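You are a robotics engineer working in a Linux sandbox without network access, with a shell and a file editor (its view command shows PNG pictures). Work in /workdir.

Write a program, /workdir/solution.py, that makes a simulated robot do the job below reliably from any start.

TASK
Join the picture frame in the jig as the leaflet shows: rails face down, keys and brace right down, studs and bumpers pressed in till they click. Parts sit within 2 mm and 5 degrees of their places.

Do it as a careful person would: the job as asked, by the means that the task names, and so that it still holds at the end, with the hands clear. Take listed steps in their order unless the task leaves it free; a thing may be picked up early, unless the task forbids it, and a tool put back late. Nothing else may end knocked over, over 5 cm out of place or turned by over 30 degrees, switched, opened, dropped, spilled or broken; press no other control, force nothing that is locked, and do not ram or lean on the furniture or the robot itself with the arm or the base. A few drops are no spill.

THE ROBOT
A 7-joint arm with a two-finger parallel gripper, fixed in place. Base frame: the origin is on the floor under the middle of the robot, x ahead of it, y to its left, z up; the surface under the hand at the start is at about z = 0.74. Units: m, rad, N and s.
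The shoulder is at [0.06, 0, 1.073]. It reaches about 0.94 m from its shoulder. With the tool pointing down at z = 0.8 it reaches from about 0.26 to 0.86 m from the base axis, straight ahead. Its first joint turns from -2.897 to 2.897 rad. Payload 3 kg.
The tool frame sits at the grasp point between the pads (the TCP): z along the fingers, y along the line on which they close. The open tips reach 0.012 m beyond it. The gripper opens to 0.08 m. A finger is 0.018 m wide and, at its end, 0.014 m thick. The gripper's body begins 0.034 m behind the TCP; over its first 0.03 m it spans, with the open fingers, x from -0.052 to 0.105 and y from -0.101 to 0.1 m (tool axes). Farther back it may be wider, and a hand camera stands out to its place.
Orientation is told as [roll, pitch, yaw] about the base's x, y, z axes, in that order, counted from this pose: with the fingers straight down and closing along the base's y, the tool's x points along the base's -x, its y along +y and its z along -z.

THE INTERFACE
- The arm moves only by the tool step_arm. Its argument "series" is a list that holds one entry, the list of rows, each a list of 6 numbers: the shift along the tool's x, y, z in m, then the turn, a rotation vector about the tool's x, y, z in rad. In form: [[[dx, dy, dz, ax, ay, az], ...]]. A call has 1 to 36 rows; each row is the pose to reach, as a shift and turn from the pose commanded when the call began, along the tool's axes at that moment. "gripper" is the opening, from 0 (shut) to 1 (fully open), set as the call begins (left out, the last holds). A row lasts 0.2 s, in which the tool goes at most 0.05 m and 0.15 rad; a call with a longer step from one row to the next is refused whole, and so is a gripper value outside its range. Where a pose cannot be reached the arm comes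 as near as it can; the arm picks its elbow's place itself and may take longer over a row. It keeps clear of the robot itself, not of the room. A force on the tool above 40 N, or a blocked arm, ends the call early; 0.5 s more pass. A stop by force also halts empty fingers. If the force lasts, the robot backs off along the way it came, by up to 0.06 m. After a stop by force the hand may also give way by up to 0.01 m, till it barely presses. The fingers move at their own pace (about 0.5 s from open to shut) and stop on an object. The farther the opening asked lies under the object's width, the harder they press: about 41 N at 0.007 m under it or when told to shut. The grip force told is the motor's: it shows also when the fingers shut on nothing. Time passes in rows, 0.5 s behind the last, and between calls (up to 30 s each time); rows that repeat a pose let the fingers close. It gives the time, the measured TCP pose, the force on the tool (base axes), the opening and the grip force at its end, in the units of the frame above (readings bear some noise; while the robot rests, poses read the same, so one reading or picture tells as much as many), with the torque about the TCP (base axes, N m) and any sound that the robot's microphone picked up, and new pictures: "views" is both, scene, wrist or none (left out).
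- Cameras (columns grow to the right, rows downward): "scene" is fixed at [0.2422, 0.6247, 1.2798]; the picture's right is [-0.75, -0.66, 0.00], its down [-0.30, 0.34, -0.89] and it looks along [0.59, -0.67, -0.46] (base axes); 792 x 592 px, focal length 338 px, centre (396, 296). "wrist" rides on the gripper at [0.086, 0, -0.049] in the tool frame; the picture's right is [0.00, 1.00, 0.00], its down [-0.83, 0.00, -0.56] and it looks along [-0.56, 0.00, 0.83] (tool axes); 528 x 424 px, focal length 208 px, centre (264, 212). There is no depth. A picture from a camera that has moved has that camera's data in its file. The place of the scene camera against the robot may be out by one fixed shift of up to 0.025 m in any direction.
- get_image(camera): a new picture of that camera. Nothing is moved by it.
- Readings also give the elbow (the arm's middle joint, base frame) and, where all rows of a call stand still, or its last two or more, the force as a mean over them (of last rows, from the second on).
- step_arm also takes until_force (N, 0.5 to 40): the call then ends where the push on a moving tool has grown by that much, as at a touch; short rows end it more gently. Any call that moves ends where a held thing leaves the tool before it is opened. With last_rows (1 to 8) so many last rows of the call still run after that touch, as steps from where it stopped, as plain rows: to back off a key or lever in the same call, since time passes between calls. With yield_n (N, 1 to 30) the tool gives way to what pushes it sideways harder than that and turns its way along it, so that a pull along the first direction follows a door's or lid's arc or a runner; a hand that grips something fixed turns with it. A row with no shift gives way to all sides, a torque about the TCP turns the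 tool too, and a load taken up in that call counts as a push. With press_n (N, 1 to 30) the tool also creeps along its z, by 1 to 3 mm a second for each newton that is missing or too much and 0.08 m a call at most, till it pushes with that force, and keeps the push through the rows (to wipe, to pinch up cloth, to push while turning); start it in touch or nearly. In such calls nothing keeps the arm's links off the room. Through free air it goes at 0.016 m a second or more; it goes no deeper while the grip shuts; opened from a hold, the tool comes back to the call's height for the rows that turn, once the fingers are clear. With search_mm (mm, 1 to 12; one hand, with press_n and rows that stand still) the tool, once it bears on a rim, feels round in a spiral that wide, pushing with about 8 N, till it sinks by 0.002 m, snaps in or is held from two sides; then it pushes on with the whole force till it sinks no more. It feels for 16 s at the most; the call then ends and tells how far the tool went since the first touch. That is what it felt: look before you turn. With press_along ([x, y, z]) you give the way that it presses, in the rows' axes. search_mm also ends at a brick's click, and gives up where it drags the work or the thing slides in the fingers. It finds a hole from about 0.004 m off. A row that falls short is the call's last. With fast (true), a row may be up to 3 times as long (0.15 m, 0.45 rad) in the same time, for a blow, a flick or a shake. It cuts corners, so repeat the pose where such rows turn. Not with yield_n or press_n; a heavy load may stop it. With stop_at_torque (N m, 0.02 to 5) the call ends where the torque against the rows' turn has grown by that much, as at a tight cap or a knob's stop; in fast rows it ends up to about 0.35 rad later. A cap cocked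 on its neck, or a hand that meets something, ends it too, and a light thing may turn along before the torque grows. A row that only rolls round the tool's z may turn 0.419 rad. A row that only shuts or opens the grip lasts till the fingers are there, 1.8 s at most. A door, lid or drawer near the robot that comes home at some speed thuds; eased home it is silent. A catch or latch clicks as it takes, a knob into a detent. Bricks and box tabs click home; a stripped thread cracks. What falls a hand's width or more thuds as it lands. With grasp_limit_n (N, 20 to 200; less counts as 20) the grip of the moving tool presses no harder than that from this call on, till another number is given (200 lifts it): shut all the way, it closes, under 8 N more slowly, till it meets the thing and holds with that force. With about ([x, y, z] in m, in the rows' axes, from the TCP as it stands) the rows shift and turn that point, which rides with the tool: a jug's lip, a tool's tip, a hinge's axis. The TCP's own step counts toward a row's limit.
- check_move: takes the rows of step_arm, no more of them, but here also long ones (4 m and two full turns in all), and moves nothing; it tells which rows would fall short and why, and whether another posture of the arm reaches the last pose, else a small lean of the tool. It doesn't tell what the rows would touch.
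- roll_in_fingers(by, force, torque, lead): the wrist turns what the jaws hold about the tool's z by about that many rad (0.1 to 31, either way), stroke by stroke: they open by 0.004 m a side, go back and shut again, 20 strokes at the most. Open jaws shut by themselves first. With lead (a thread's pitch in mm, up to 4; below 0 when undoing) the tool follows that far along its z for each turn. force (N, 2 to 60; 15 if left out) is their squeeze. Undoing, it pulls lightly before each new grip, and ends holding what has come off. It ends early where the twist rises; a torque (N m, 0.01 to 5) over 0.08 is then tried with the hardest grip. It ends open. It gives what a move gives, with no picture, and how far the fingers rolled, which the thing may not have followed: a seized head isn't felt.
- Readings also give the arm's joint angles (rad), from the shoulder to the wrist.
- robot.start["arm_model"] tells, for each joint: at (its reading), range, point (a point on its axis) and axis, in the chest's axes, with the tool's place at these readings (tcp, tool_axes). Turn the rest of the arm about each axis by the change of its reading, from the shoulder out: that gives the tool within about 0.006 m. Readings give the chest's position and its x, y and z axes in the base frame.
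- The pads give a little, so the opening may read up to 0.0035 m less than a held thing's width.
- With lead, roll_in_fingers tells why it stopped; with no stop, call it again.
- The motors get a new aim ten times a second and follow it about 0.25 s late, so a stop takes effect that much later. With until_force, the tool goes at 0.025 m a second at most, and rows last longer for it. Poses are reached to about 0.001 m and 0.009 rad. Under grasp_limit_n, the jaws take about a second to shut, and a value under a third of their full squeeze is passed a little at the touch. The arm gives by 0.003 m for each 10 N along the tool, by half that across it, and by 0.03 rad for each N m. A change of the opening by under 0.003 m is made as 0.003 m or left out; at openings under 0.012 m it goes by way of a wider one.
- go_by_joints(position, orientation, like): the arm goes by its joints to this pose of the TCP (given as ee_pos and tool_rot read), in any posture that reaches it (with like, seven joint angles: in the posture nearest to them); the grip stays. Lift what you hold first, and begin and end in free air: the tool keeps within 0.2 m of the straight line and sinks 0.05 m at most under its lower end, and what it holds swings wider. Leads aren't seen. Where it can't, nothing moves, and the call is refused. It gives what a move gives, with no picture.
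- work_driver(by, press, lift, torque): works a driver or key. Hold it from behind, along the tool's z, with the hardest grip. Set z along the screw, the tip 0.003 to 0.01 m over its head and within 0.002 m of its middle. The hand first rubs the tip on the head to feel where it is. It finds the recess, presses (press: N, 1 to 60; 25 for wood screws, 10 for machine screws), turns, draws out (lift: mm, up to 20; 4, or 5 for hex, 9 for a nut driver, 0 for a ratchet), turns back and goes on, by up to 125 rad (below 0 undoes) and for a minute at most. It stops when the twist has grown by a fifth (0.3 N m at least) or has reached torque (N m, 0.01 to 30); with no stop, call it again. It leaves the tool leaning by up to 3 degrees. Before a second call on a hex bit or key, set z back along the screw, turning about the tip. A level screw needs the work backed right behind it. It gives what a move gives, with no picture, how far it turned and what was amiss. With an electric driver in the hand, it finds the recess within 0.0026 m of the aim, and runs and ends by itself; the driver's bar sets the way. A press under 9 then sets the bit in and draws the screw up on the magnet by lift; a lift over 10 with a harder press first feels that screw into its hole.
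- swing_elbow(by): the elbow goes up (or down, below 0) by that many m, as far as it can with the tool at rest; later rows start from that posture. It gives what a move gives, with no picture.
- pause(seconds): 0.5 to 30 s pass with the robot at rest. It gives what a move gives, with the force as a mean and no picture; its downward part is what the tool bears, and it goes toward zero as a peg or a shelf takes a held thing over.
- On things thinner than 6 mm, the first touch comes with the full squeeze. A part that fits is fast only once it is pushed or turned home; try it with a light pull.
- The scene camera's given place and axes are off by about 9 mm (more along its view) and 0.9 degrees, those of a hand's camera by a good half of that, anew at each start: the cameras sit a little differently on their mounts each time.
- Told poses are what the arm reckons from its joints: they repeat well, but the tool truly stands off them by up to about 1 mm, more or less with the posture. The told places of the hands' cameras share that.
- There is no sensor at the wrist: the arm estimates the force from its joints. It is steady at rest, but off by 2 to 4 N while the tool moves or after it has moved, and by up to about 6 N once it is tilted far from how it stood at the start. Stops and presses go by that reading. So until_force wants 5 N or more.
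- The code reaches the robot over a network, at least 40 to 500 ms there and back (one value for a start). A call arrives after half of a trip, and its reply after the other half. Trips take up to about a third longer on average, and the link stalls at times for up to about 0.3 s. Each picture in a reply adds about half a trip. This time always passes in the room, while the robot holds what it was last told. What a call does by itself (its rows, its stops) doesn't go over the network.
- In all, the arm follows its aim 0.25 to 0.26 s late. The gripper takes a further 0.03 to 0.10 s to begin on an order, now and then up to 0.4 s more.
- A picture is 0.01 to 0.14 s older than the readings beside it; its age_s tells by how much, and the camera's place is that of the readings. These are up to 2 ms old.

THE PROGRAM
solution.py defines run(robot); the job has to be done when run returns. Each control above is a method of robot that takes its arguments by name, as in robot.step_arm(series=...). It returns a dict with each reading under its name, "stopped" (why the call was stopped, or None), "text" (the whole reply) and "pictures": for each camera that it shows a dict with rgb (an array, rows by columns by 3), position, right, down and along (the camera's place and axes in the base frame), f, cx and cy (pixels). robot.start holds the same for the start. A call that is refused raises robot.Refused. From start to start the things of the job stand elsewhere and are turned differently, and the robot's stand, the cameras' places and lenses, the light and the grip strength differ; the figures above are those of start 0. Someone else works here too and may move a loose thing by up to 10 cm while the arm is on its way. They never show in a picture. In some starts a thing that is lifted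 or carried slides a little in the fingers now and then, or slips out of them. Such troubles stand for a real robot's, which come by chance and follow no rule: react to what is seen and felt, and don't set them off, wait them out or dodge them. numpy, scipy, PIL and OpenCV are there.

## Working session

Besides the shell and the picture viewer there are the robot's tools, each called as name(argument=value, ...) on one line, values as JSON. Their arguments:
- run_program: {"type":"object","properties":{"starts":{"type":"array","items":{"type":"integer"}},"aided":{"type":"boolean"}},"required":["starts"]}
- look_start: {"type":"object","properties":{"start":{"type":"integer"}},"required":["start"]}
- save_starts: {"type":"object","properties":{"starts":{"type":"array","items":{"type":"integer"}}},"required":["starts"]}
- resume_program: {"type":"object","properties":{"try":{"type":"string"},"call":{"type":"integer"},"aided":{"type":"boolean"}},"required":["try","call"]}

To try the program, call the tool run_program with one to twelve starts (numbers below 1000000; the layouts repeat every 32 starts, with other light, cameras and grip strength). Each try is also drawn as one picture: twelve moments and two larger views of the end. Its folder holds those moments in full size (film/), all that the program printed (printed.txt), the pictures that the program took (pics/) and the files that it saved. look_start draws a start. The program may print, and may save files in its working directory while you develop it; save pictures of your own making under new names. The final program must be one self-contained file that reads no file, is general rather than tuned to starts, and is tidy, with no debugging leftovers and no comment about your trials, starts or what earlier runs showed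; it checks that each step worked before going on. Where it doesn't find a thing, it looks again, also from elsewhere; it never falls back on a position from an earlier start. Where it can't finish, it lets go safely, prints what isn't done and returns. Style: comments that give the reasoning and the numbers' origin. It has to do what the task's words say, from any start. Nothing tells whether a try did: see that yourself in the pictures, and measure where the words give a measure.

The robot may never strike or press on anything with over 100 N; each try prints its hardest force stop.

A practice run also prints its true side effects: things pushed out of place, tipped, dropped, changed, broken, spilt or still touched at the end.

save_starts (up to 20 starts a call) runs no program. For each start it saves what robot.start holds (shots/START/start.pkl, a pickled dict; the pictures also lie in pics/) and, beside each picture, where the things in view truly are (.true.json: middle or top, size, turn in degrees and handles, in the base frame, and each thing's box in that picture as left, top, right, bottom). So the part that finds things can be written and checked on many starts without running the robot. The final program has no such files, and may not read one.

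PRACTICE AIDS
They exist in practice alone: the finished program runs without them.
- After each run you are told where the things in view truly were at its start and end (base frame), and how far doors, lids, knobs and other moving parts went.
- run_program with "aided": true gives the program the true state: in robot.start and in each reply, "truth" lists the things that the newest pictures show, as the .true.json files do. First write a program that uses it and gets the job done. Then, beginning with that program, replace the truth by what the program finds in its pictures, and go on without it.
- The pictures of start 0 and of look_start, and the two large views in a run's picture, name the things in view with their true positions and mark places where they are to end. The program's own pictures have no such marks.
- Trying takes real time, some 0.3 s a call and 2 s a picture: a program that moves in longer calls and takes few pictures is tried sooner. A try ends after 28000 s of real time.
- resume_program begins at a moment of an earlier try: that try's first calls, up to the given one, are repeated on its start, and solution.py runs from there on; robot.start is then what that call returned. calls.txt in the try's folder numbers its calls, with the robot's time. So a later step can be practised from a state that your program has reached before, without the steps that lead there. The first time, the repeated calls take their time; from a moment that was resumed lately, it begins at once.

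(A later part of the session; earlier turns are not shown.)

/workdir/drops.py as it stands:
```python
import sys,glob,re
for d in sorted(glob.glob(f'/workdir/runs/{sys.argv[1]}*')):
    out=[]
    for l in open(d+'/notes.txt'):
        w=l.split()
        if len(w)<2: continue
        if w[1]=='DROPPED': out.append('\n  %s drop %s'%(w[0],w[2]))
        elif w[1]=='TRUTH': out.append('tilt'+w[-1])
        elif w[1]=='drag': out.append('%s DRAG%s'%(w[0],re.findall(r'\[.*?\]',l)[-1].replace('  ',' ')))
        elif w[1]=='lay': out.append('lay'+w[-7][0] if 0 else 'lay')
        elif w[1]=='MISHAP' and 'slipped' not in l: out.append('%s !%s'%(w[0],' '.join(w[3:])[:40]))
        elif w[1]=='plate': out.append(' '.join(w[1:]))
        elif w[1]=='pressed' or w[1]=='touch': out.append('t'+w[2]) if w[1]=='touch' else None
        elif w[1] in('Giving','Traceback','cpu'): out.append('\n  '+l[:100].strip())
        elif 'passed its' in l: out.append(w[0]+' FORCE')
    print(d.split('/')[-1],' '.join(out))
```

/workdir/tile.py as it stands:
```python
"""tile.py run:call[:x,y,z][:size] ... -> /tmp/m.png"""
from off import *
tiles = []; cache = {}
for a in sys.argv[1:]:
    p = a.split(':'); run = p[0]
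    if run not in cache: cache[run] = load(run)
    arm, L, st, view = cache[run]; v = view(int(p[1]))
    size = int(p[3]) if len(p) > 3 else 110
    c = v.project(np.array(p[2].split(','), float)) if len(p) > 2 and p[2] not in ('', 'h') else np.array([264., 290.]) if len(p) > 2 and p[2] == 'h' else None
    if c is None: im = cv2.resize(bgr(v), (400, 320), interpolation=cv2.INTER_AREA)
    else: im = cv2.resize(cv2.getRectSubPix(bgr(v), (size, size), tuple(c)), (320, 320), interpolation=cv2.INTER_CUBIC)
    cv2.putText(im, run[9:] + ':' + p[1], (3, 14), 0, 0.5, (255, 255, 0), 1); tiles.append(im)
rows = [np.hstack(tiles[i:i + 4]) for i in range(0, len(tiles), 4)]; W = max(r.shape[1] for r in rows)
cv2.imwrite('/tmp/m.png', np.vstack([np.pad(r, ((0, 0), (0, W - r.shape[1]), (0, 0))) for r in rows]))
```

run_program(starts=[114,115,116,117,118,119,120,121], aided=true)

```text
start 114: the program ran to its end; ended at 1121 s after 485 calls; force stops 0; side effects: none; picture: runs/030_start114/film.png
truly, at the start (base frame, m): bottom rail middle [0.693, 0.273, 0.759], turned -9.0 degrees; plain rail middle [0.675, 0.196, 0.759], turned 0.0 degrees; short rail middle [0.715, 0.121, 0.759], turned 0.0 degrees; short rail middle [0.725, -0.324, 0.759], turned 0.0 degrees; dovetail key middle [0.56, -0.515, 0.768], turned -90.0 degrees; dovetail key middle [0.61, -0.515, 0.768], turned -90.0 degrees; pine brace middle [0.725, -0.415, 0.756], turned -90.0 degrees; hanging stud middle [0.489, -0.29, 0.748], turned 152.0 degrees; rubber bumper middle [0.482, 0.08, 0.75], turned 72.0 degrees; hanging stud middle [0.585, -0.423, 0.757], turned 42.0 degrees; rubber bumper middle [0.569, 0.055, 0.759], turned -120.0 degrees; corner jig middle [0.655, -0.13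, 0.759], turned -90.0 degrees; green work board middle [0.675, -0.13, 0.751], turned -90.0 degrees
truly, at the end (base frame, m): bottom rail middle [0.586, -0.13, 0.771], turned -90.0 degrees; plain rail middle [0.724, -0.13, 0.771], turned 90.0 degrees; short rail middle [0.655, -0.031, 0.771], turned 180.0 degrees; short rail middle [0.655, -0.229, 0.771], turned 0.0 degrees; dovetail key middle [0.586, -0.031, 0.775], turned -135.0 degrees; dovetail key middle [0.586, -0.229, 0.775], turned -44.0 degrees; dovetail key middle [0.724, -0.031, 0.775], turned -46.0 degrees; dovetail key middle [0.724, -0.229, 0.775], turned 46.0 degrees; pine brace middle [0.655, -0.13, 0.775], turned -90.0 degrees; hanging stud middle [0.655, -0.029, 0.786], turned 53.0 degrees; rubber bumper middle [0.584, -0.068, 0.784], turned 57.0 degrees; hanging stud middle [0.655, -0.232, 0.786], turned -99.0 degrees; rubber bumper middle [0.584, -0.192, 0.784], turned 95.0 degrees; corner jig middle [0.655, -0.13, 0.759], turned -90.0 degrees; green work board middle [0.675, -0.13, 0.751], turned -90.0 degrees; joining leaflet middle [0.945, -0.13, 0.873], turned -90.0 degrees

start 115: the program ran to its end; ended at 775 s after 377 calls; force stops 0; side effects: none; picture: runs/030_start115/film.png
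truly, at the start (base frame, m): bottom rail middle [0.675, 0.471, 0.759], turned 0.0 degrees; plain rail middle [0.675, 0.396, 0.759], turned 0.0 degrees; short rail middle [0.715, 0.321, 0.759], turned 0.0 degrees; short rail middle [0.725, -0.124, 0.759], turned 0.0 degrees; dovetail key middle [0.56, -0.315, 0.768], turned -90.0 degrees; dovetail key middle [0.61, -0.315, 0.768], turned -90.0 degrees; dovetail key middle [0.66, -0.315, 0.768], turned -90.0 degrees; dovetail key middle [0.71, -0.315, 0.768], turned -90.0 degrees; pine brace middle [0.756, -0.213, 0.756], turned 134.0 degrees; hanging stud middle [0.529, -0.142, 0.757], turned -10.0 degrees; rubber bumper middle [0.506, 0.3, 0.75], turned 99.0 degrees; hanging stud middle [0.569, -0.229, 0.757], turned -148.0 degrees; rubber bumper middle [0.485, 0.253, 0.75], turned -52.0 degrees
truly, at the end (base frame, m): bottom rail middle [0.587, 0.071, 0.771], turned -90.0 degrees; plain rail middle [0.725, 0.07, 0.771], turned 90.0 degrees; short rail middle [0.656, 0.169, 0.771], turned 180.0 degrees; short rail middle [0.655, -0.029, 0.771], turned 0.0 degrees; dovetail key middle [0.586, -0.029, 0.775], turned -46.0 degrees; dovetail key middle [0.587, 0.169, 0.775], turned -137.0 degrees; dovetail key middle [0.725, 0.169, 0.775], turned -43.0 degrees; dovetail key middle [0.724, -0.029, 0.775], turned -135.0 degrees; pine brace middle [0.655, 0.07, 0.775], turned 90.0 degrees; hanging stud middle [0.655, -0.031, 0.786], turned 94.0 degrees; rubber bumper middle [0.584, 0.009, 0.784], turned 69.0 degrees; hanging stud middle [0.656, 0.172, 0.786], turned 82.0 degrees; rubber bumper middle [0.584, 0.133, 0.784], turned -67.0 degrees; corner jig middle [0.655, 0.07, 0.759], turned -90.0 degrees; green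 work board middle [0.675, 0.07, 0.751], turned -90.0 degrees; joining leaflet middle [0.945, 0.07, 0.873], turned -90.0 degrees

start 116: the program ran to its end; ended at 829 s after 383 calls; force stops 0; side effects: none; picture: runs/030_start116/film.png
truly, at the start (base frame, m): bottom rail middle [0.212, 0.77, 0.759], turned -159.0 degrees; plain rail middle [0.303, 0.722, 0.759], turned 45.0 degrees; short rail middle [0.384, 0.697, 0.759], turned 45.0 degrees; short rail middle [0.706, 0.39, 0.759], turned 45.0 degrees; dovetail key middle [0.725, 0.138, 0.768], turned -45.0 degrees; dovetail key middle [0.76, 0.174, 0.768], turned -45.0 degrees; dovetail key middle [0.795, 0.209, 0.768], turned -45.0 degrees; dovetail key middle [0.831, 0.244, 0.768], turned -45.0 degrees; pine brace middle [0.771, 0.326, 0.756], turned -45.0 degrees; hanging stud middle [0.498, 0.242, 0.748], turned 129.0 degrees; rubber bumper middle [0.249, 0.574, 0.759], turned 154.0 degrees; hanging stud middle [0.622, 0.194, 0.757], turned 172.0 degrees; rubber bumper middle [0.271, 0.474, 0.75], turned -108.0 degrees; corner jig middle [0.52, 0.478, 0.759], turned -45.0 degrees; green work board middle [0.534, 0.492, 0.751], turned -45.0 degrees
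truly, at the end (base frame, m): bottom rail middle [0.471, 0.428, 0.771], turned -45.0 degrees; plain rail middle [0.568, 0.527, 0.771], turned 135.0 degrees; short rail middle [0.449, 0.547, 0.771], turned -135.0 degrees; short rail middle [0.59, 0.408, 0.771], turned 45.0 degrees; dovetail key middle [0.541, 0.359, 0.775], turned 1.0 degrees; dovetail key middle [0.401, 0.498, 0.775], turned -89.0 degrees; dovetail key middle [0.498, 0.596, 0.775], turned 1.0 degrees; dovetail key middle [0.638, 0.457, 0.775], turned -90.0 degrees; pine brace middle [0.52, 0.478, 0.775], turned -45.0 degrees; hanging stud middle [0.447, 0.549, 0.786], turned 127.0 degrees; rubber bumper middle [0.513, 0.383, 0.784], turned 169.0 degrees; hanging stud middle [0.592, 0.406, 0.786], turned -39.0 degrees; rubber bumper middle [0.425, 0.47, 0.784], turned 89.0 degrees; corner jig middle [0.52, 0.478, 0.759], turned -45.0 degrees; green work board middle [0.534, 0.492, 0.751], turned -45.0 degrees; joining leaflet middle [0.724, 0.682, 0.873], turned -45.0 degrees

start 117: the program ran to its end; ended at 884 s after 371 calls; force stops 0; side effects: none; picture: runs/030_start117/film.png
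truly, at the start (base frame, m): bottom rail middle [0.629, 0.443, 0.759], turned -157.0 degrees; plain rail middle [0.625, 0.346, 0.759], turned 0.0 degrees; short rail middle [0.665, 0.271, 0.759], turned 0.0 degrees; short rail middle [0.675, -0.174, 0.759], turned 0.0 degrees; dovetail key middle [0.51, -0.365, 0.768], turned -90.0 degrees; dovetail key middle [0.56, -0.365, 0.768], turned -90.0 degrees; dovetail key middle [0.61, -0.365, 0.768], turned -90.0 degrees; dovetail key middle [0.66, -0.365, 0.768], turned -90.0 degrees; pine brace middle [0.675, -0.265, 0.756], turned -90.0 degrees; hanging stud middle [0.408, -0.239, 0.748], turned -42.0 degrees; rubber bumper middle [0.48, 0.298, 0.758], turned -84.0 degrees; hanging stud middle [0.426, -0.311, 0.748], turned -125.0 degrees; rubber bumper middle [0.432, 0.246, 0.75], turned 115.0 degrees; corner jig middle [0.605, 0.02, 0.759], turned -90.0 degrees; green work board middle [0.625, 0.02, 0.751], turned -90.0 degrees
truly, at the end (base frame, m): bottom rail middle [0.536, 0.02, 0.771], turned -90.0 degrees; plain rail middle [0.674, 0.02, 0.771], turned 90.0 degrees; short rail middle [0.605, 0.119, 0.771], turned 180.0 degrees; short rail middle [0.605, -0.079, 0.771], turned 0.0 degrees; dovetail key middle [0.536, -0.079, 0.775], turned -44.0 degrees; dovetail key middle [0.536, 0.119, 0.775], turned -135.0 degrees; dovetail key middle [0.674, 0.119, 0.775], turned -45.0 degrees; dovetail key middle [0.674, -0.079, 0.775], turned -135.0 degrees; pine brace middle [0.605, 0.02, 0.775], turned -90.0 degrees; hanging stud middle [0.605, 0.122, 0.786], turned -132.0 degrees; rubber bumper middle [0.534, -0.042, 0.784], turned 134.0 degrees; hanging stud middle [0.605, -0.082, 0.786], turned -100.0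 degrees; rubber bumper middle [0.533, 0.082, 0.784], turned 100.0 degrees; corner jig middle [0.605, 0.02, 0.759], turned -90.0 degrees; green work board middle [0.625, 0.02, 0.751], turned -90.0 degrees; joining leaflet middle [0.895, 0.02, 0.873], turned -90.0 degrees

start 118: the program ran to its end; ended at 937 s after 460 calls; force stops 0; side effects: none; picture: runs/030_start118/film.png
truly, at the start (base frame, m): bottom rail middle [0.675, 0.321, 0.759], turned 0.0 degrees; plain rail middle [0.675, 0.246, 0.759], turned 0.0 degrees; short rail middle [0.715, 0.171, 0.759], turned 0.0 degrees; short rail middle [0.725, -0.274, 0.759], turned 0.0 degrees; dovetail key middle [0.56, -0.465, 0.768], turned -90.0 degrees; dovetail key middle [0.61, -0.465, 0.768], turned -90.0 degrees; dovetail key middle [0.66, -0.465, 0.768], turned -90.0 degrees; dovetail key middle [0.71, -0.465, 0.768], turned -90.0 degrees; pine brace middle [0.725, -0.365, 0.756], turned -90.0 degrees; hanging stud middle [0.486, -0.305, 0.748], turned -149.0 degrees; rubber bumper middle [0.538, 0.094, 0.759], turned 5.0 degrees; hanging stud middle [0.522, -0.448, 0.757], turned 65.0 degrees; rubber bumper middle [0.502, 0.037, 0.75], turned -106.0 degrees; corner jig middle [0.655, -0.08, 0.759], turned -90.0 degrees; green work board middle [0.675, -0.08, 0.751], turned -90.0 degrees
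truly, at the end (base frame, m): bottom rail middle [0.586, -0.08, 0.771], turned -90.0 degrees; plain rail middle [0.724, -0.08, 0.771], turned 90.0 degrees; short rail middle [0.655, 0.019, 0.771], turned 180.0 degrees; short rail middle [0.655, -0.179, 0.771], turned 0.0 degrees; dovetail key middle [0.724, 0.019, 0.775], turned -45.0 degrees; dovetail key middle [0.586, 0.02, 0.775], turned -135.0 degrees; dovetail key middle [0.725, -0.179, 0.775], turned -135.0 degrees; dovetail key middle [0.586, -0.179, 0.775], turned -45.0 degrees; pine brace middle [0.655, -0.08, 0.775], turned -90.0 degrees; hanging stud middle [0.655, -0.181, 0.786], turned -65.0 degrees; rubber bumper middle [0.584, -0.142, 0.784], turned -25.0 degrees; hanging stud middle [0.655, 0.022, 0.786], turned 51.0 degrees; rubber bumper middle [0.584, -0.018, 0.784], turned -85.0 degrees; corner jig middle [0.655, -0.08, 0.759], turned -90.0 degrees; green work board middle [0.675, -0.08, 0.751], turned -90.0 degrees; joining leaflet middle [0.945, -0.08, 0.873], turned -90.0 degrees

start 119: the program ran to its end; ended at 911 s after 463 calls; force stops 0; side effects: none; picture: runs/030_start119/film.png
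truly, at the start (base frame, m): bottom rail middle [0.652, 0.41, 0.759], turned -14.0 degrees; plain rail middle [0.649, 0.295, 0.759], turned -10.0 degrees; short rail middle [0.715, 0.221, 0.759], turned 0.0 degrees; short rail middle [0.73, -0.234, 0.759], turned -9.0 degrees; dovetail key middle [0.56, -0.415, 0.768], turned -90.0 degrees; dovetail key middle [0.61, -0.415, 0.768], turned -90.0 degrees; dovetail key middle [0.66, -0.415, 0.768], turned -90.0 degrees; dovetail key middle [0.71, -0.415, 0.768], turned -90.0 degrees; pine brace middle [0.725, -0.315, 0.756], turned -90.0 degrees; hanging stud middle [0.493, -0.251, 0.748], turned -171.0 degrees; rubber bumper middle [0.471, 0.251, 0.75], turned -25.0 degrees; hanging stud middle [0.48, -0.385, 0.748], turned 103.0 degrees; rubber bumper middle [0.528, 0.159, 0.759], turned 59.0 degrees; corner jig middle [0.655, -0.03, 0.759], turned -90.0 degrees; green work board middle [0.675, -0.03, 0.751], turned -90.0 degrees
truly, at the end (base frame, m): bottom rail middle [0.586, -0.03, 0.771], turned -90.0 degrees; plain rail middle [0.724, -0.03, 0.771], turned 90.0 degrees; short rail middle [0.655, 0.069, 0.771], turned 180.0 degrees; short rail middle [0.655, -0.129, 0.771], turned 0.0 degrees; dovetail key middle [0.724, 0.069, 0.775], turned -45.0 degrees; dovetail key middle [0.586, 0.069, 0.775], turned 45.0 degrees; dovetail key middle [0.724, -0.129, 0.775], turned 44.0 degrees; dovetail key middle [0.586, -0.129, 0.775], turned -46.0 degrees; pine brace middle [0.655, -0.03, 0.775], turned -90.0 degrees; hanging stud middle [0.655, 0.072, 0.786], turned 105.0 degrees; rubber bumper middle [0.584, -0.092, 0.784], turned -67.0 degrees; hanging stud middle [0.655, -0.132, 0.786], turned -66.0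 degrees; rubber bumper middle [0.584, 0.032, 0.784], turned 9.0 degrees; corner jig middle [0.655, -0.03, 0.759], turned -90.0 degrees; green work board middle [0.675, -0.03, 0.751], turned -90.0 degrees; joining leaflet middle [0.945, -0.03, 0.873], turned -90.0 degrees

start 120: the program ran to its end; ended at 1288 s after 571 calls; force stops 1, the hardest at 40 N; side effects: none; picture: runs/030_start120/film.png
truly, at the start (base frame, m): bottom rail middle [0.658, 0.404, 0.759], turned 148.0 degrees; plain rail middle [0.675, 0.296, 0.759], turned 0.0 degrees; short rail middle [0.715, 0.221, 0.759], turned 0.0 degrees; short rail middle [0.725, -0.224, 0.759], turned 0.0 degrees; dovetail key middle [0.56, -0.415, 0.768], turned -90.0 degrees; dovetail key middle [0.61, -0.415, 0.768], turned -90.0 degrees; dovetail key middle [0.66, -0.415, 0.768], turned -90.0 degrees; dovetail key middle [0.71, -0.415, 0.768], turned -90.0 degrees; pine brace middle [0.799, -0.319, 0.756], turned -53.0 degrees; hanging stud middle [0.534, -0.266, 0.757], turned 106.0 degrees; rubber bumper middle [0.537, 0.276, 0.759], turned -165.0 degrees; hanging stud middle [0.572, -0.326, 0.757], turned -56.0 degrees; rubber bumper middle [0.572, 0.136, 0.759], turned 175.0 degrees
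truly, at the end (base frame, m): bottom rail middle [0.586, -0.03, 0.771], turned -90.0 degrees; plain rail middle [0.724, -0.03, 0.771], turned 90.0 degrees; short rail middle [0.655, 0.068, 0.771], turned 180.0 degrees; short rail middle [0.655, -0.13, 0.771], turned 0.0 degrees; dovetail key middle [0.586, 0.068, 0.775], turned -137.0 degrees; dovetail key middle [0.586, -0.13, 0.775], turned -45.0 degrees; dovetail key middle [0.724, 0.068, 0.775], turned 135.0 degrees; dovetail key middle [0.724, -0.13, 0.775], turned -135.0 degrees; pine brace middle [0.655, -0.03, 0.775], turned 90.0 degrees; hanging stud middle [0.655, -0.132, 0.786], turned 95.0 degrees; rubber bumper middle [0.584, -0.092, 0.784], turned -105.0 degrees; hanging stud middle [0.655, 0.071, 0.786], turned 68.0 degrees; rubber bumper middle [0.584, 0.032, 0.784], turned 131.0 degrees; corner jig middle [0.655, -0.03, 0.759], turned -90.0 degrees; green work board middle [0.675, -0.03, 0.751], turned -90.0 degrees; joining leaflet middle [0.945, -0.03, 0.873], turned -90.0 degrees

start 121: the program ran to its end; ended at 801 s after 401 calls; force stops 0; side effects: none; picture: runs/030_start121/film.png
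truly, at the start (base frame, m): bottom rail middle [0.675, 0.371, 0.759], turned 0.0 degrees; plain rail middle [0.675, 0.296, 0.759], turned 0.0 degrees; short rail middle [0.715, 0.221, 0.759], turned 0.0 degrees; short rail middle [0.725, -0.224, 0.759], turned 0.0 degrees; dovetail key middle [0.56, -0.415, 0.768], turned -90.0 degrees; dovetail key middle [0.61, -0.415, 0.768], turned -90.0 degrees; dovetail key middle [0.66, -0.415, 0.768], turned -90.0 degrees; dovetail key middle [0.71, -0.415, 0.768], turned -90.0 degrees; pine brace middle [0.725, -0.315, 0.756], turned -90.0 degrees; hanging stud middle [0.527, -0.198, 0.757], turned 179.0 degrees; rubber bumper middle [0.511, 0.262, 0.759], turned -157.0 degrees; hanging stud middle [0.459, -0.29, 0.748], turned 114.0 degrees; rubber bumper middle [0.506, 0.111, 0.75], turned 92.0 degrees; corner jig middle [0.655, -0.03, 0.759], turned -90.0 degrees; green work board middle [0.675, -0.03, 0.751], turned -90.0 degrees
truly, at the end (base frame, m): bottom rail middle [0.586, -0.03, 0.771], turned -90.0 degrees; plain rail middle [0.725, -0.029, 0.771], turned 90.0 degrees; short rail middle [0.655, 0.069, 0.771], turned 180.0 degrees; short rail middle [0.655, -0.129, 0.771], turned 0.0 degrees; dovetail key middle [0.586, 0.069, 0.775], turned -137.0 degrees; dovetail key middle [0.586, -0.128, 0.775], turned -45.0 degrees; dovetail key middle [0.724, 0.07, 0.775], turned -45.0 degrees; dovetail key middle [0.724, -0.129, 0.775], turned -135.0 degrees; pine brace middle [0.655, -0.03, 0.775], turned -90.0 degrees; hanging stud middle [0.655, 0.072, 0.786], turned 73.0 degrees; rubber bumper middle [0.583, -0.092, 0.784], turned 173.0 degrees; hanging stud middle [0.655, -0.131, 0.786], turned 166.0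 degrees; rubber bumper middle [0.583, 0.032, 0.784], turned 78.0 degrees; corner jig middle [0.655, -0.03, 0.759], turned -90.0 degrees; green work board middle [0.675, -0.03, 0.751], turned -90.0 degrees; joining leaflet middle [0.947, -0.054, 0.873], turned -89.0 degrees
```

```bash
cd /workdir && python3 drops.py 030 | sed -E 's/ t-?[0-9]\.[0-9]+//g; s/tilt180//g' | tr -s ' \n' ' ' | sed 's/030_/\n030_/g'
```

```text
030_start114 plate -0.81 jig height 750.19 #59 !short rail is not where it was #73 drop short tilt9 #104 drop short tilt21 #135 drop key lay #148 drop key lay #260 drop brace lay #296 drop stud lay lay #346 drop stud lay #397 drop bumper lay #446 drop bumper lay #485 cpu 85.01 
030_start115 plate 0.07 jig height 749.39 #84 drop short tilt3 lay #230 drop stud lay lay lay #377 cpu 62.52 
030_start116 plate 0.24 jig height 750.12 #85 drop short tilt90 lay #102 DRAG[-50. 0. -0.] #120 drop short tilt24 lay #250 drop stud lay lay lay #383 cpu 62.47 
030_start117 plate 1.29 jig height 750.35 lay #218 drop stud lay #248 drop stud lay lay #371 cpu 50.64 
030_start118 plate 1.01 jig height 750.34 #46 drop plain tilt3 #79 drop short tilt13 #150 drop key #163 drop key lay #176 drop key lay #280 drop stud lay lay #349 drop stud #363 drop stud lay #409 drop bumper #460 cpu 78.12 
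030_start119 plate -0.24 jig height 750.06 #83 drop short tilt26 #114 drop key lay #157 drop key #183 DRAG[ 3.57 24.74 0. ] #190 DRAG[ 3.85 24.7 0. ] #205 !fingers missed the key lay #217 drop key #230 drop key lay #300 drop brace tilt11 lay #333 drop stud lay lay #415 drop bumper #463 cpu 66.34 
030_start120 plate 0.73 jig height 750.45 #45 drop plain tilt7 #58 drop plain tilt4 #90 drop short tilt9 #103 drop short tilt14 #116 drop short tilt19 #207 drop key lay #220 drop key #256 drop key lay #269 drop key lay #319 drop brace tilt16 #355 drop stud lay lay #411 DRAG[ 6.85 24.04 0. ] #414 FORCE lay #439 drop stud lay #510 drop bumper lay #538 drop bumper #571 cpu 109.29 
030_start121 plate 0.45 jig height 749.46 #64 drop short tilt11 #77 drop short tilt22 #108 drop short tilt90 lay #125 DRAG[-50. 0.21 -0. ] #136 !short rail is not where it was lay lay #306 drop stud lay lay #401 cpu 85.18 
```

```bash
cd /workdir && grep -E "^#(40[7-9]|41[0-9]) " runs/030_start120/notes.txt | grep -v " fit " | cut -c1-230;  grep -E "^#(12[5-9]|13[0-7]) " runs/030_start121/notes.txt | grep -v " fit \| run " | cut -c1-200; grep -E "^#(18[0-9]|19[0-9]|20[0-5]) " runs/030_start119/notes.txt | grep -v " fit \| run " | cut -c1-200
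```

```text
#407   run 10 [-101.52   -0.32   61.89] -> [-101.72   -0.22   60.59] [-4.40 0.50 25.00] 0.00 {'press_n': 24}  [('heard', 'snap')]
#407 pressed 24 -0.41 [-4.40 0.50 25.00] True
#408   run 6 [-101.72   -0.22   90.59] -> [-101.34   -2.99   77.19] [-0.90 1.10 -0.10] 0.00 {}  []
#409   run 5 [-102.6    79.84   85.29] -> [-102.35   79.83   85.11] [-1.80 1.20 0.40] 79.90 {'gripper': 1.0}  []
#409   jig [0.06 0.57] -0.37 1.00 20
#409 SEATED stud [ 0.9   0.51 -0.07] [ 0.    0.01 -0.  ] 0.81
#409 checkpoint
#410   run 3 [-70.36  59.95  74.89] -> [-69.96  59.97  75.19] [-1.60 1.30 -1.20] 79.90 {'gripper': 1.0}  []
#410 relocate stud [-64.66 -19.7   19.8 ] -> stud [-64.39 -19.79  19.76] 74.11 up 0.000 0.71
#410 hold stud indirect [-0.   12.3   5.74] yaw 72.99 tilt 0.00 open 28.60 cost 7.61
#411   run 13 [-64.39 -19.79  55.5 ] -> [-64.43 -19.58  55.87] [-2.30 1.90 0.20] 79.90 {}  []
#411 relocate stud [-64.39 -19.79  19.76] -> stud [-64.4  -19.87  19.97] 74.09 up 0.000 0.68
#411 drag stud [-65.63 -24.84  39.54] [ 6.85 24.04  0.  ]
#412   run 24 [-65.63 -24.84  54.54] -> [-66.64 -24.58  54.28] [-0.20 0.50 0.70] 0.00 {'gripper': 0.0}  []
#413   run 13 [-65.63 -24.84  35.54] -> [-65.42 -24.51  39.68] [-1.00 1.90 0.80] 0.00 {'until_force': 5} stopped in row 13: the force on the tool changed b []
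#414   run 10 [-58.57  -0.47  39.68] -> [-62.51 -15.61  39.86] [-1.00 2.10 1.70] 0.00 {'press_n': 6, 'until_force': 15} stopped in row 6: the force on the tool passed its []
#415   run 4 [-62.51 -15.61  69.86] -> [-62.85 -15.75  69.86] [-1.30 0.30 -0.90] 0.00 {}  []
#415 checkpoint
#416   run 1 [-62.85 -15.75  80.  ] -> [-63.36 -15.72  79.86] [-1.00 -0.30 -1.00] 0.00 {}  []
#417   run 16 [-65.5  -16.56 202.04] -> [-64.8  -16.45 201.96] [-1.50 1.10 -0.50] 79.90 {'gripper': 1.0}  []
#418   run 5 [-35.5   73.44 202.04] -> [-35.89  74.01 201.8 ] [-1.40 2.00 0.10] 79.90 {'gripper': 1.0}  []
#418 found stud [-65.73 -19.35  24.31] 0.00 up 1.00 0.50 True
#418 hold stud direct [0. 0. 3.] yaw 86.58 tilt 0.00 open 29.60 cost 0.98
#419   run 16 [-145.56  -20.44   83.9 ] -> [-145.87  -20.12   83.48] [-0.70 0.90 0.30] 79.90 {'gripper': 1.0}  []
#419 relocate stud [-65.73 -19.35  24.31] -> stud [-64.66 -13.39  19.84] -106.71 up -0.000 0.78
#419 hold stud indirect [-3.  12.3  5.7] yaw 71.54 tilt 0.00 open 33.60 cost 6.60
#125 relocate short rail [200.   30.   13.5] -> short rail [199.93  30.55  13.55] 89.75 up 0.000 0.65
#125 drag short rail [184.93  30.61  44.05] [-50.     0.21  -0.  ]
#129 checkpoint
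#132   jig [ 0.3 -0.3] 0.05 0.89 64
#132 SEATED bottom rail [ 0.09 -0.52  0.01] [ 0.   -0.    0.03] 0.99
#132 SEATED plain rail [-0.57  0.47  0.02] [-0.    0.   -0.15] 0.99
#132 SEATED short rail [-0.24 -0.15  0.01] [-0.    0.    0.19] 0.92
#134 refresh brace [284.8   70.59   7.99] [284.49  70.59   7.79] 0.76
#134 found short rail [178.51  31.7   10.94] 89.65 up 1.00 0.74 True
#134 hold short rail direct [-0.  0.  1.] yaw 17.95 tilt -0.02 open 41.00 cost 0.80
#135 relocate short rail [178.51  31.7   10.94] -> short rail [179.28  30.98  11.27] 89.68 up 1.000 0.75
#135 hold short rail direct [0. 0. 1.] yaw 18.06 tilt -0.08 open 41.00 cost 0.80
#136 relocate short rail [179.28  30.98  11.27] -> short rail [179.37  30.96  11.27] 89.62 up 1.000 0.05
#136 MISHAP the short rail is not where it was 
#136 Trying again: the short rail is not where it was.
#136 checkpoint
#180 touch -0.41
#182   jig [0.05 0.16] -0.36 1.00 52
#182 SEATED key [0. 0. 0.] 1.00
#182 checkpoint
#183 relocate key [ 52.57 -44.39  17.71] -> key [ 53.48 -43.94  17.61] 36.79 up -0.000 0.67
#183 drag key [ 53.48 -43.94  34.99] [ 3.57 24.74  0.  ]
#187 checkpoint
#189 found key [ 54.92 -44.17  24.34] 36.78 up 0.00 0.75 True
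#189 found key [ 211.91 -156.53   17.04] 74.92 up 0.00 0.40 False
#189 found key [-204.27  -80.41   19.4 ] 0.34 up -0.00 0.23 False
#189 found key [-109.73   77.12   26.51] 43.15 up 0.00 0.28 False
#189 hold key indirect [ 9.06 -3.5   8.  ] yaw 15.38 tilt 0.00 open 30.32 cost 14.16
#190 relocate key [ 54.92 -44.17  24.34] -> key [ 55.05 -43.8   17.54] 36.15 up -0.000 0.69
#190 drag key [ 55.05 -43.8   34.92] [ 3.85 24.7   0.  ]
#194 checkpoint
#197 found key [ 51.06 -43.24  17.49] 21.49 up -0.00 0.75 True
#197 found key [-109.24   76.19   26.48] 50.09 up 0.00 0.25 False
#197 hold key indirect [12.76 -1.81  8.01] yaw 14.60 tilt 0.00 open 26.94 cost 15.30
#198 relocate key [ 51.06 -43.24  17.49] -> key [ 50.44 -43.33  17.7 ] 19.24 up -0.000 0.79
#198 hold key indirect [ 9.76 -1.81  8.  ] yaw 12.39 tilt 0.00 open 28.94 cost 14.30
#199 relocate key [ 50.44 -43.33  17.7 ] -> key [ 50.33 -42.97  20.9 ] 19.46 up 0.774 0.53
#199 hold key indirect [10.42  0.26  9.46] yaw 27.38 tilt 0.00 open 34.84 cost 6.25
#203 grip 0.00 20.84 21.40 [ 0.19 -0.31 -0.37 -0.   -0.01 -0.  ]
#205 MISHAP the fingers missed the key 
#205 Trying again: the fingers missed the key.
#205 checkpoint
```

```bash
cd /workdir && grep -E "^#(13[5-9]|14[0-2]) " runs/030_start121/notes.txt | cut -c1-200 | head -n 24; python3 tile.py 030_start121:135 030_start121:136 030_start119:199:50,-43,18:100 2>&1 | tail -n 3
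```

```text
#135   run 5 [180.12  51.23 127.42] -> [179.92  51.17 127.23] [-1.40 -2.50 0.60] 80.00 {'gripper': 1.0}  []
#135   fit sho 0.75 1.0, sho 0.75 1.0, sho 0.75 1.0, sho 0.75 1.0,
#135 relocate short rail [178.51  31.7   10.94] -> short rail [179.28  30.98  11.27] 89.68 up 1.000 0.75
#135 hold short rail direct [0. 0. 1.] yaw 18.06 tilt -0.08 open 41.00 cost 0.80
#136   run 4 [179.27  30.96  52.77] -> [179.32  31.96  52.93] [0.00 -1.30 2.70] 80.00 {}  []
#136   fit sho 0.05 1.0, sho 0.05 1.0, sho 0.05 1.0, sho 0.05 1.0,
#136 relocate short rail [179.28  30.98  11.27] -> short rail [179.37  30.96  11.27] 89.62 up 1.000 0.05
#136 MISHAP the short rail is not where it was 
#136 Trying again: the short rail is not where it was.
#136 checkpoint
#137   run 1 [179.32  31.96  80.  ] -> [179.88  31.36  79.83] [-1.10 -0.90 0.70] 80.00 {}  []
#138   run 6 [180.76  37.8  204.91] -> [180.42  37.58 204.83] [-0.20 -1.20 0.30] 80.00 {'gripper': 1.0}  []
#139   run 4 [199.75  94.58 204.91] -> [200.02  95.05 205.36] [-1.80 -1.70 -0.40] 80.00 {'gripper': 1.0}  []
#139   fit bra 0.74 1.0, bra 0.74 1.0, bra 0.74 1.0, bra 0.64 1.0,
#139 refresh brace [284.49  70.59   7.79] [284.72  71.2    7.32] 0.74
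#139   fit sho 0.74 1.0, sho 0.74 1.0, sho 0.74 1.0, sho 0.74 1.0,
#139   fit sho 0.74 1.0, sho 0.74 1.0, sho 0.73 1.0, sho 0.74 1.0,
#139   fit sho 0.21 1.0, sho 0.21 1.0, sho 0.20 1.0, sho 0.20 1.0,
#139   fit sho 0.22 1.0, sho 0.22 -0.0, sho 0.22 1.0, sho 0.22 -0.0,
#139   fit sho 0.31 1.0, sho 0.30 1.0, sho 0.29 1.0, sho 0.29 1.0,
#139   fit sho 0.35 -0.0, sho 0.34 -0.0, sho 0.35 -0.0, sho 0.35 -0.0,
#139   fit sho 0.15 1.0, sho 0.14 1.0, sho 0.09 1.0, sho 0.08 1.0,
#139   fit sho 0.22 0.4, sho 0.21 0.4, sho 0.21 0.4, sho 0.23 0.4,
#139   fit sho 0.22 1.0, sho 0.23 1.0, sho 0.23 1.0, sho 0.17 1.0,
```

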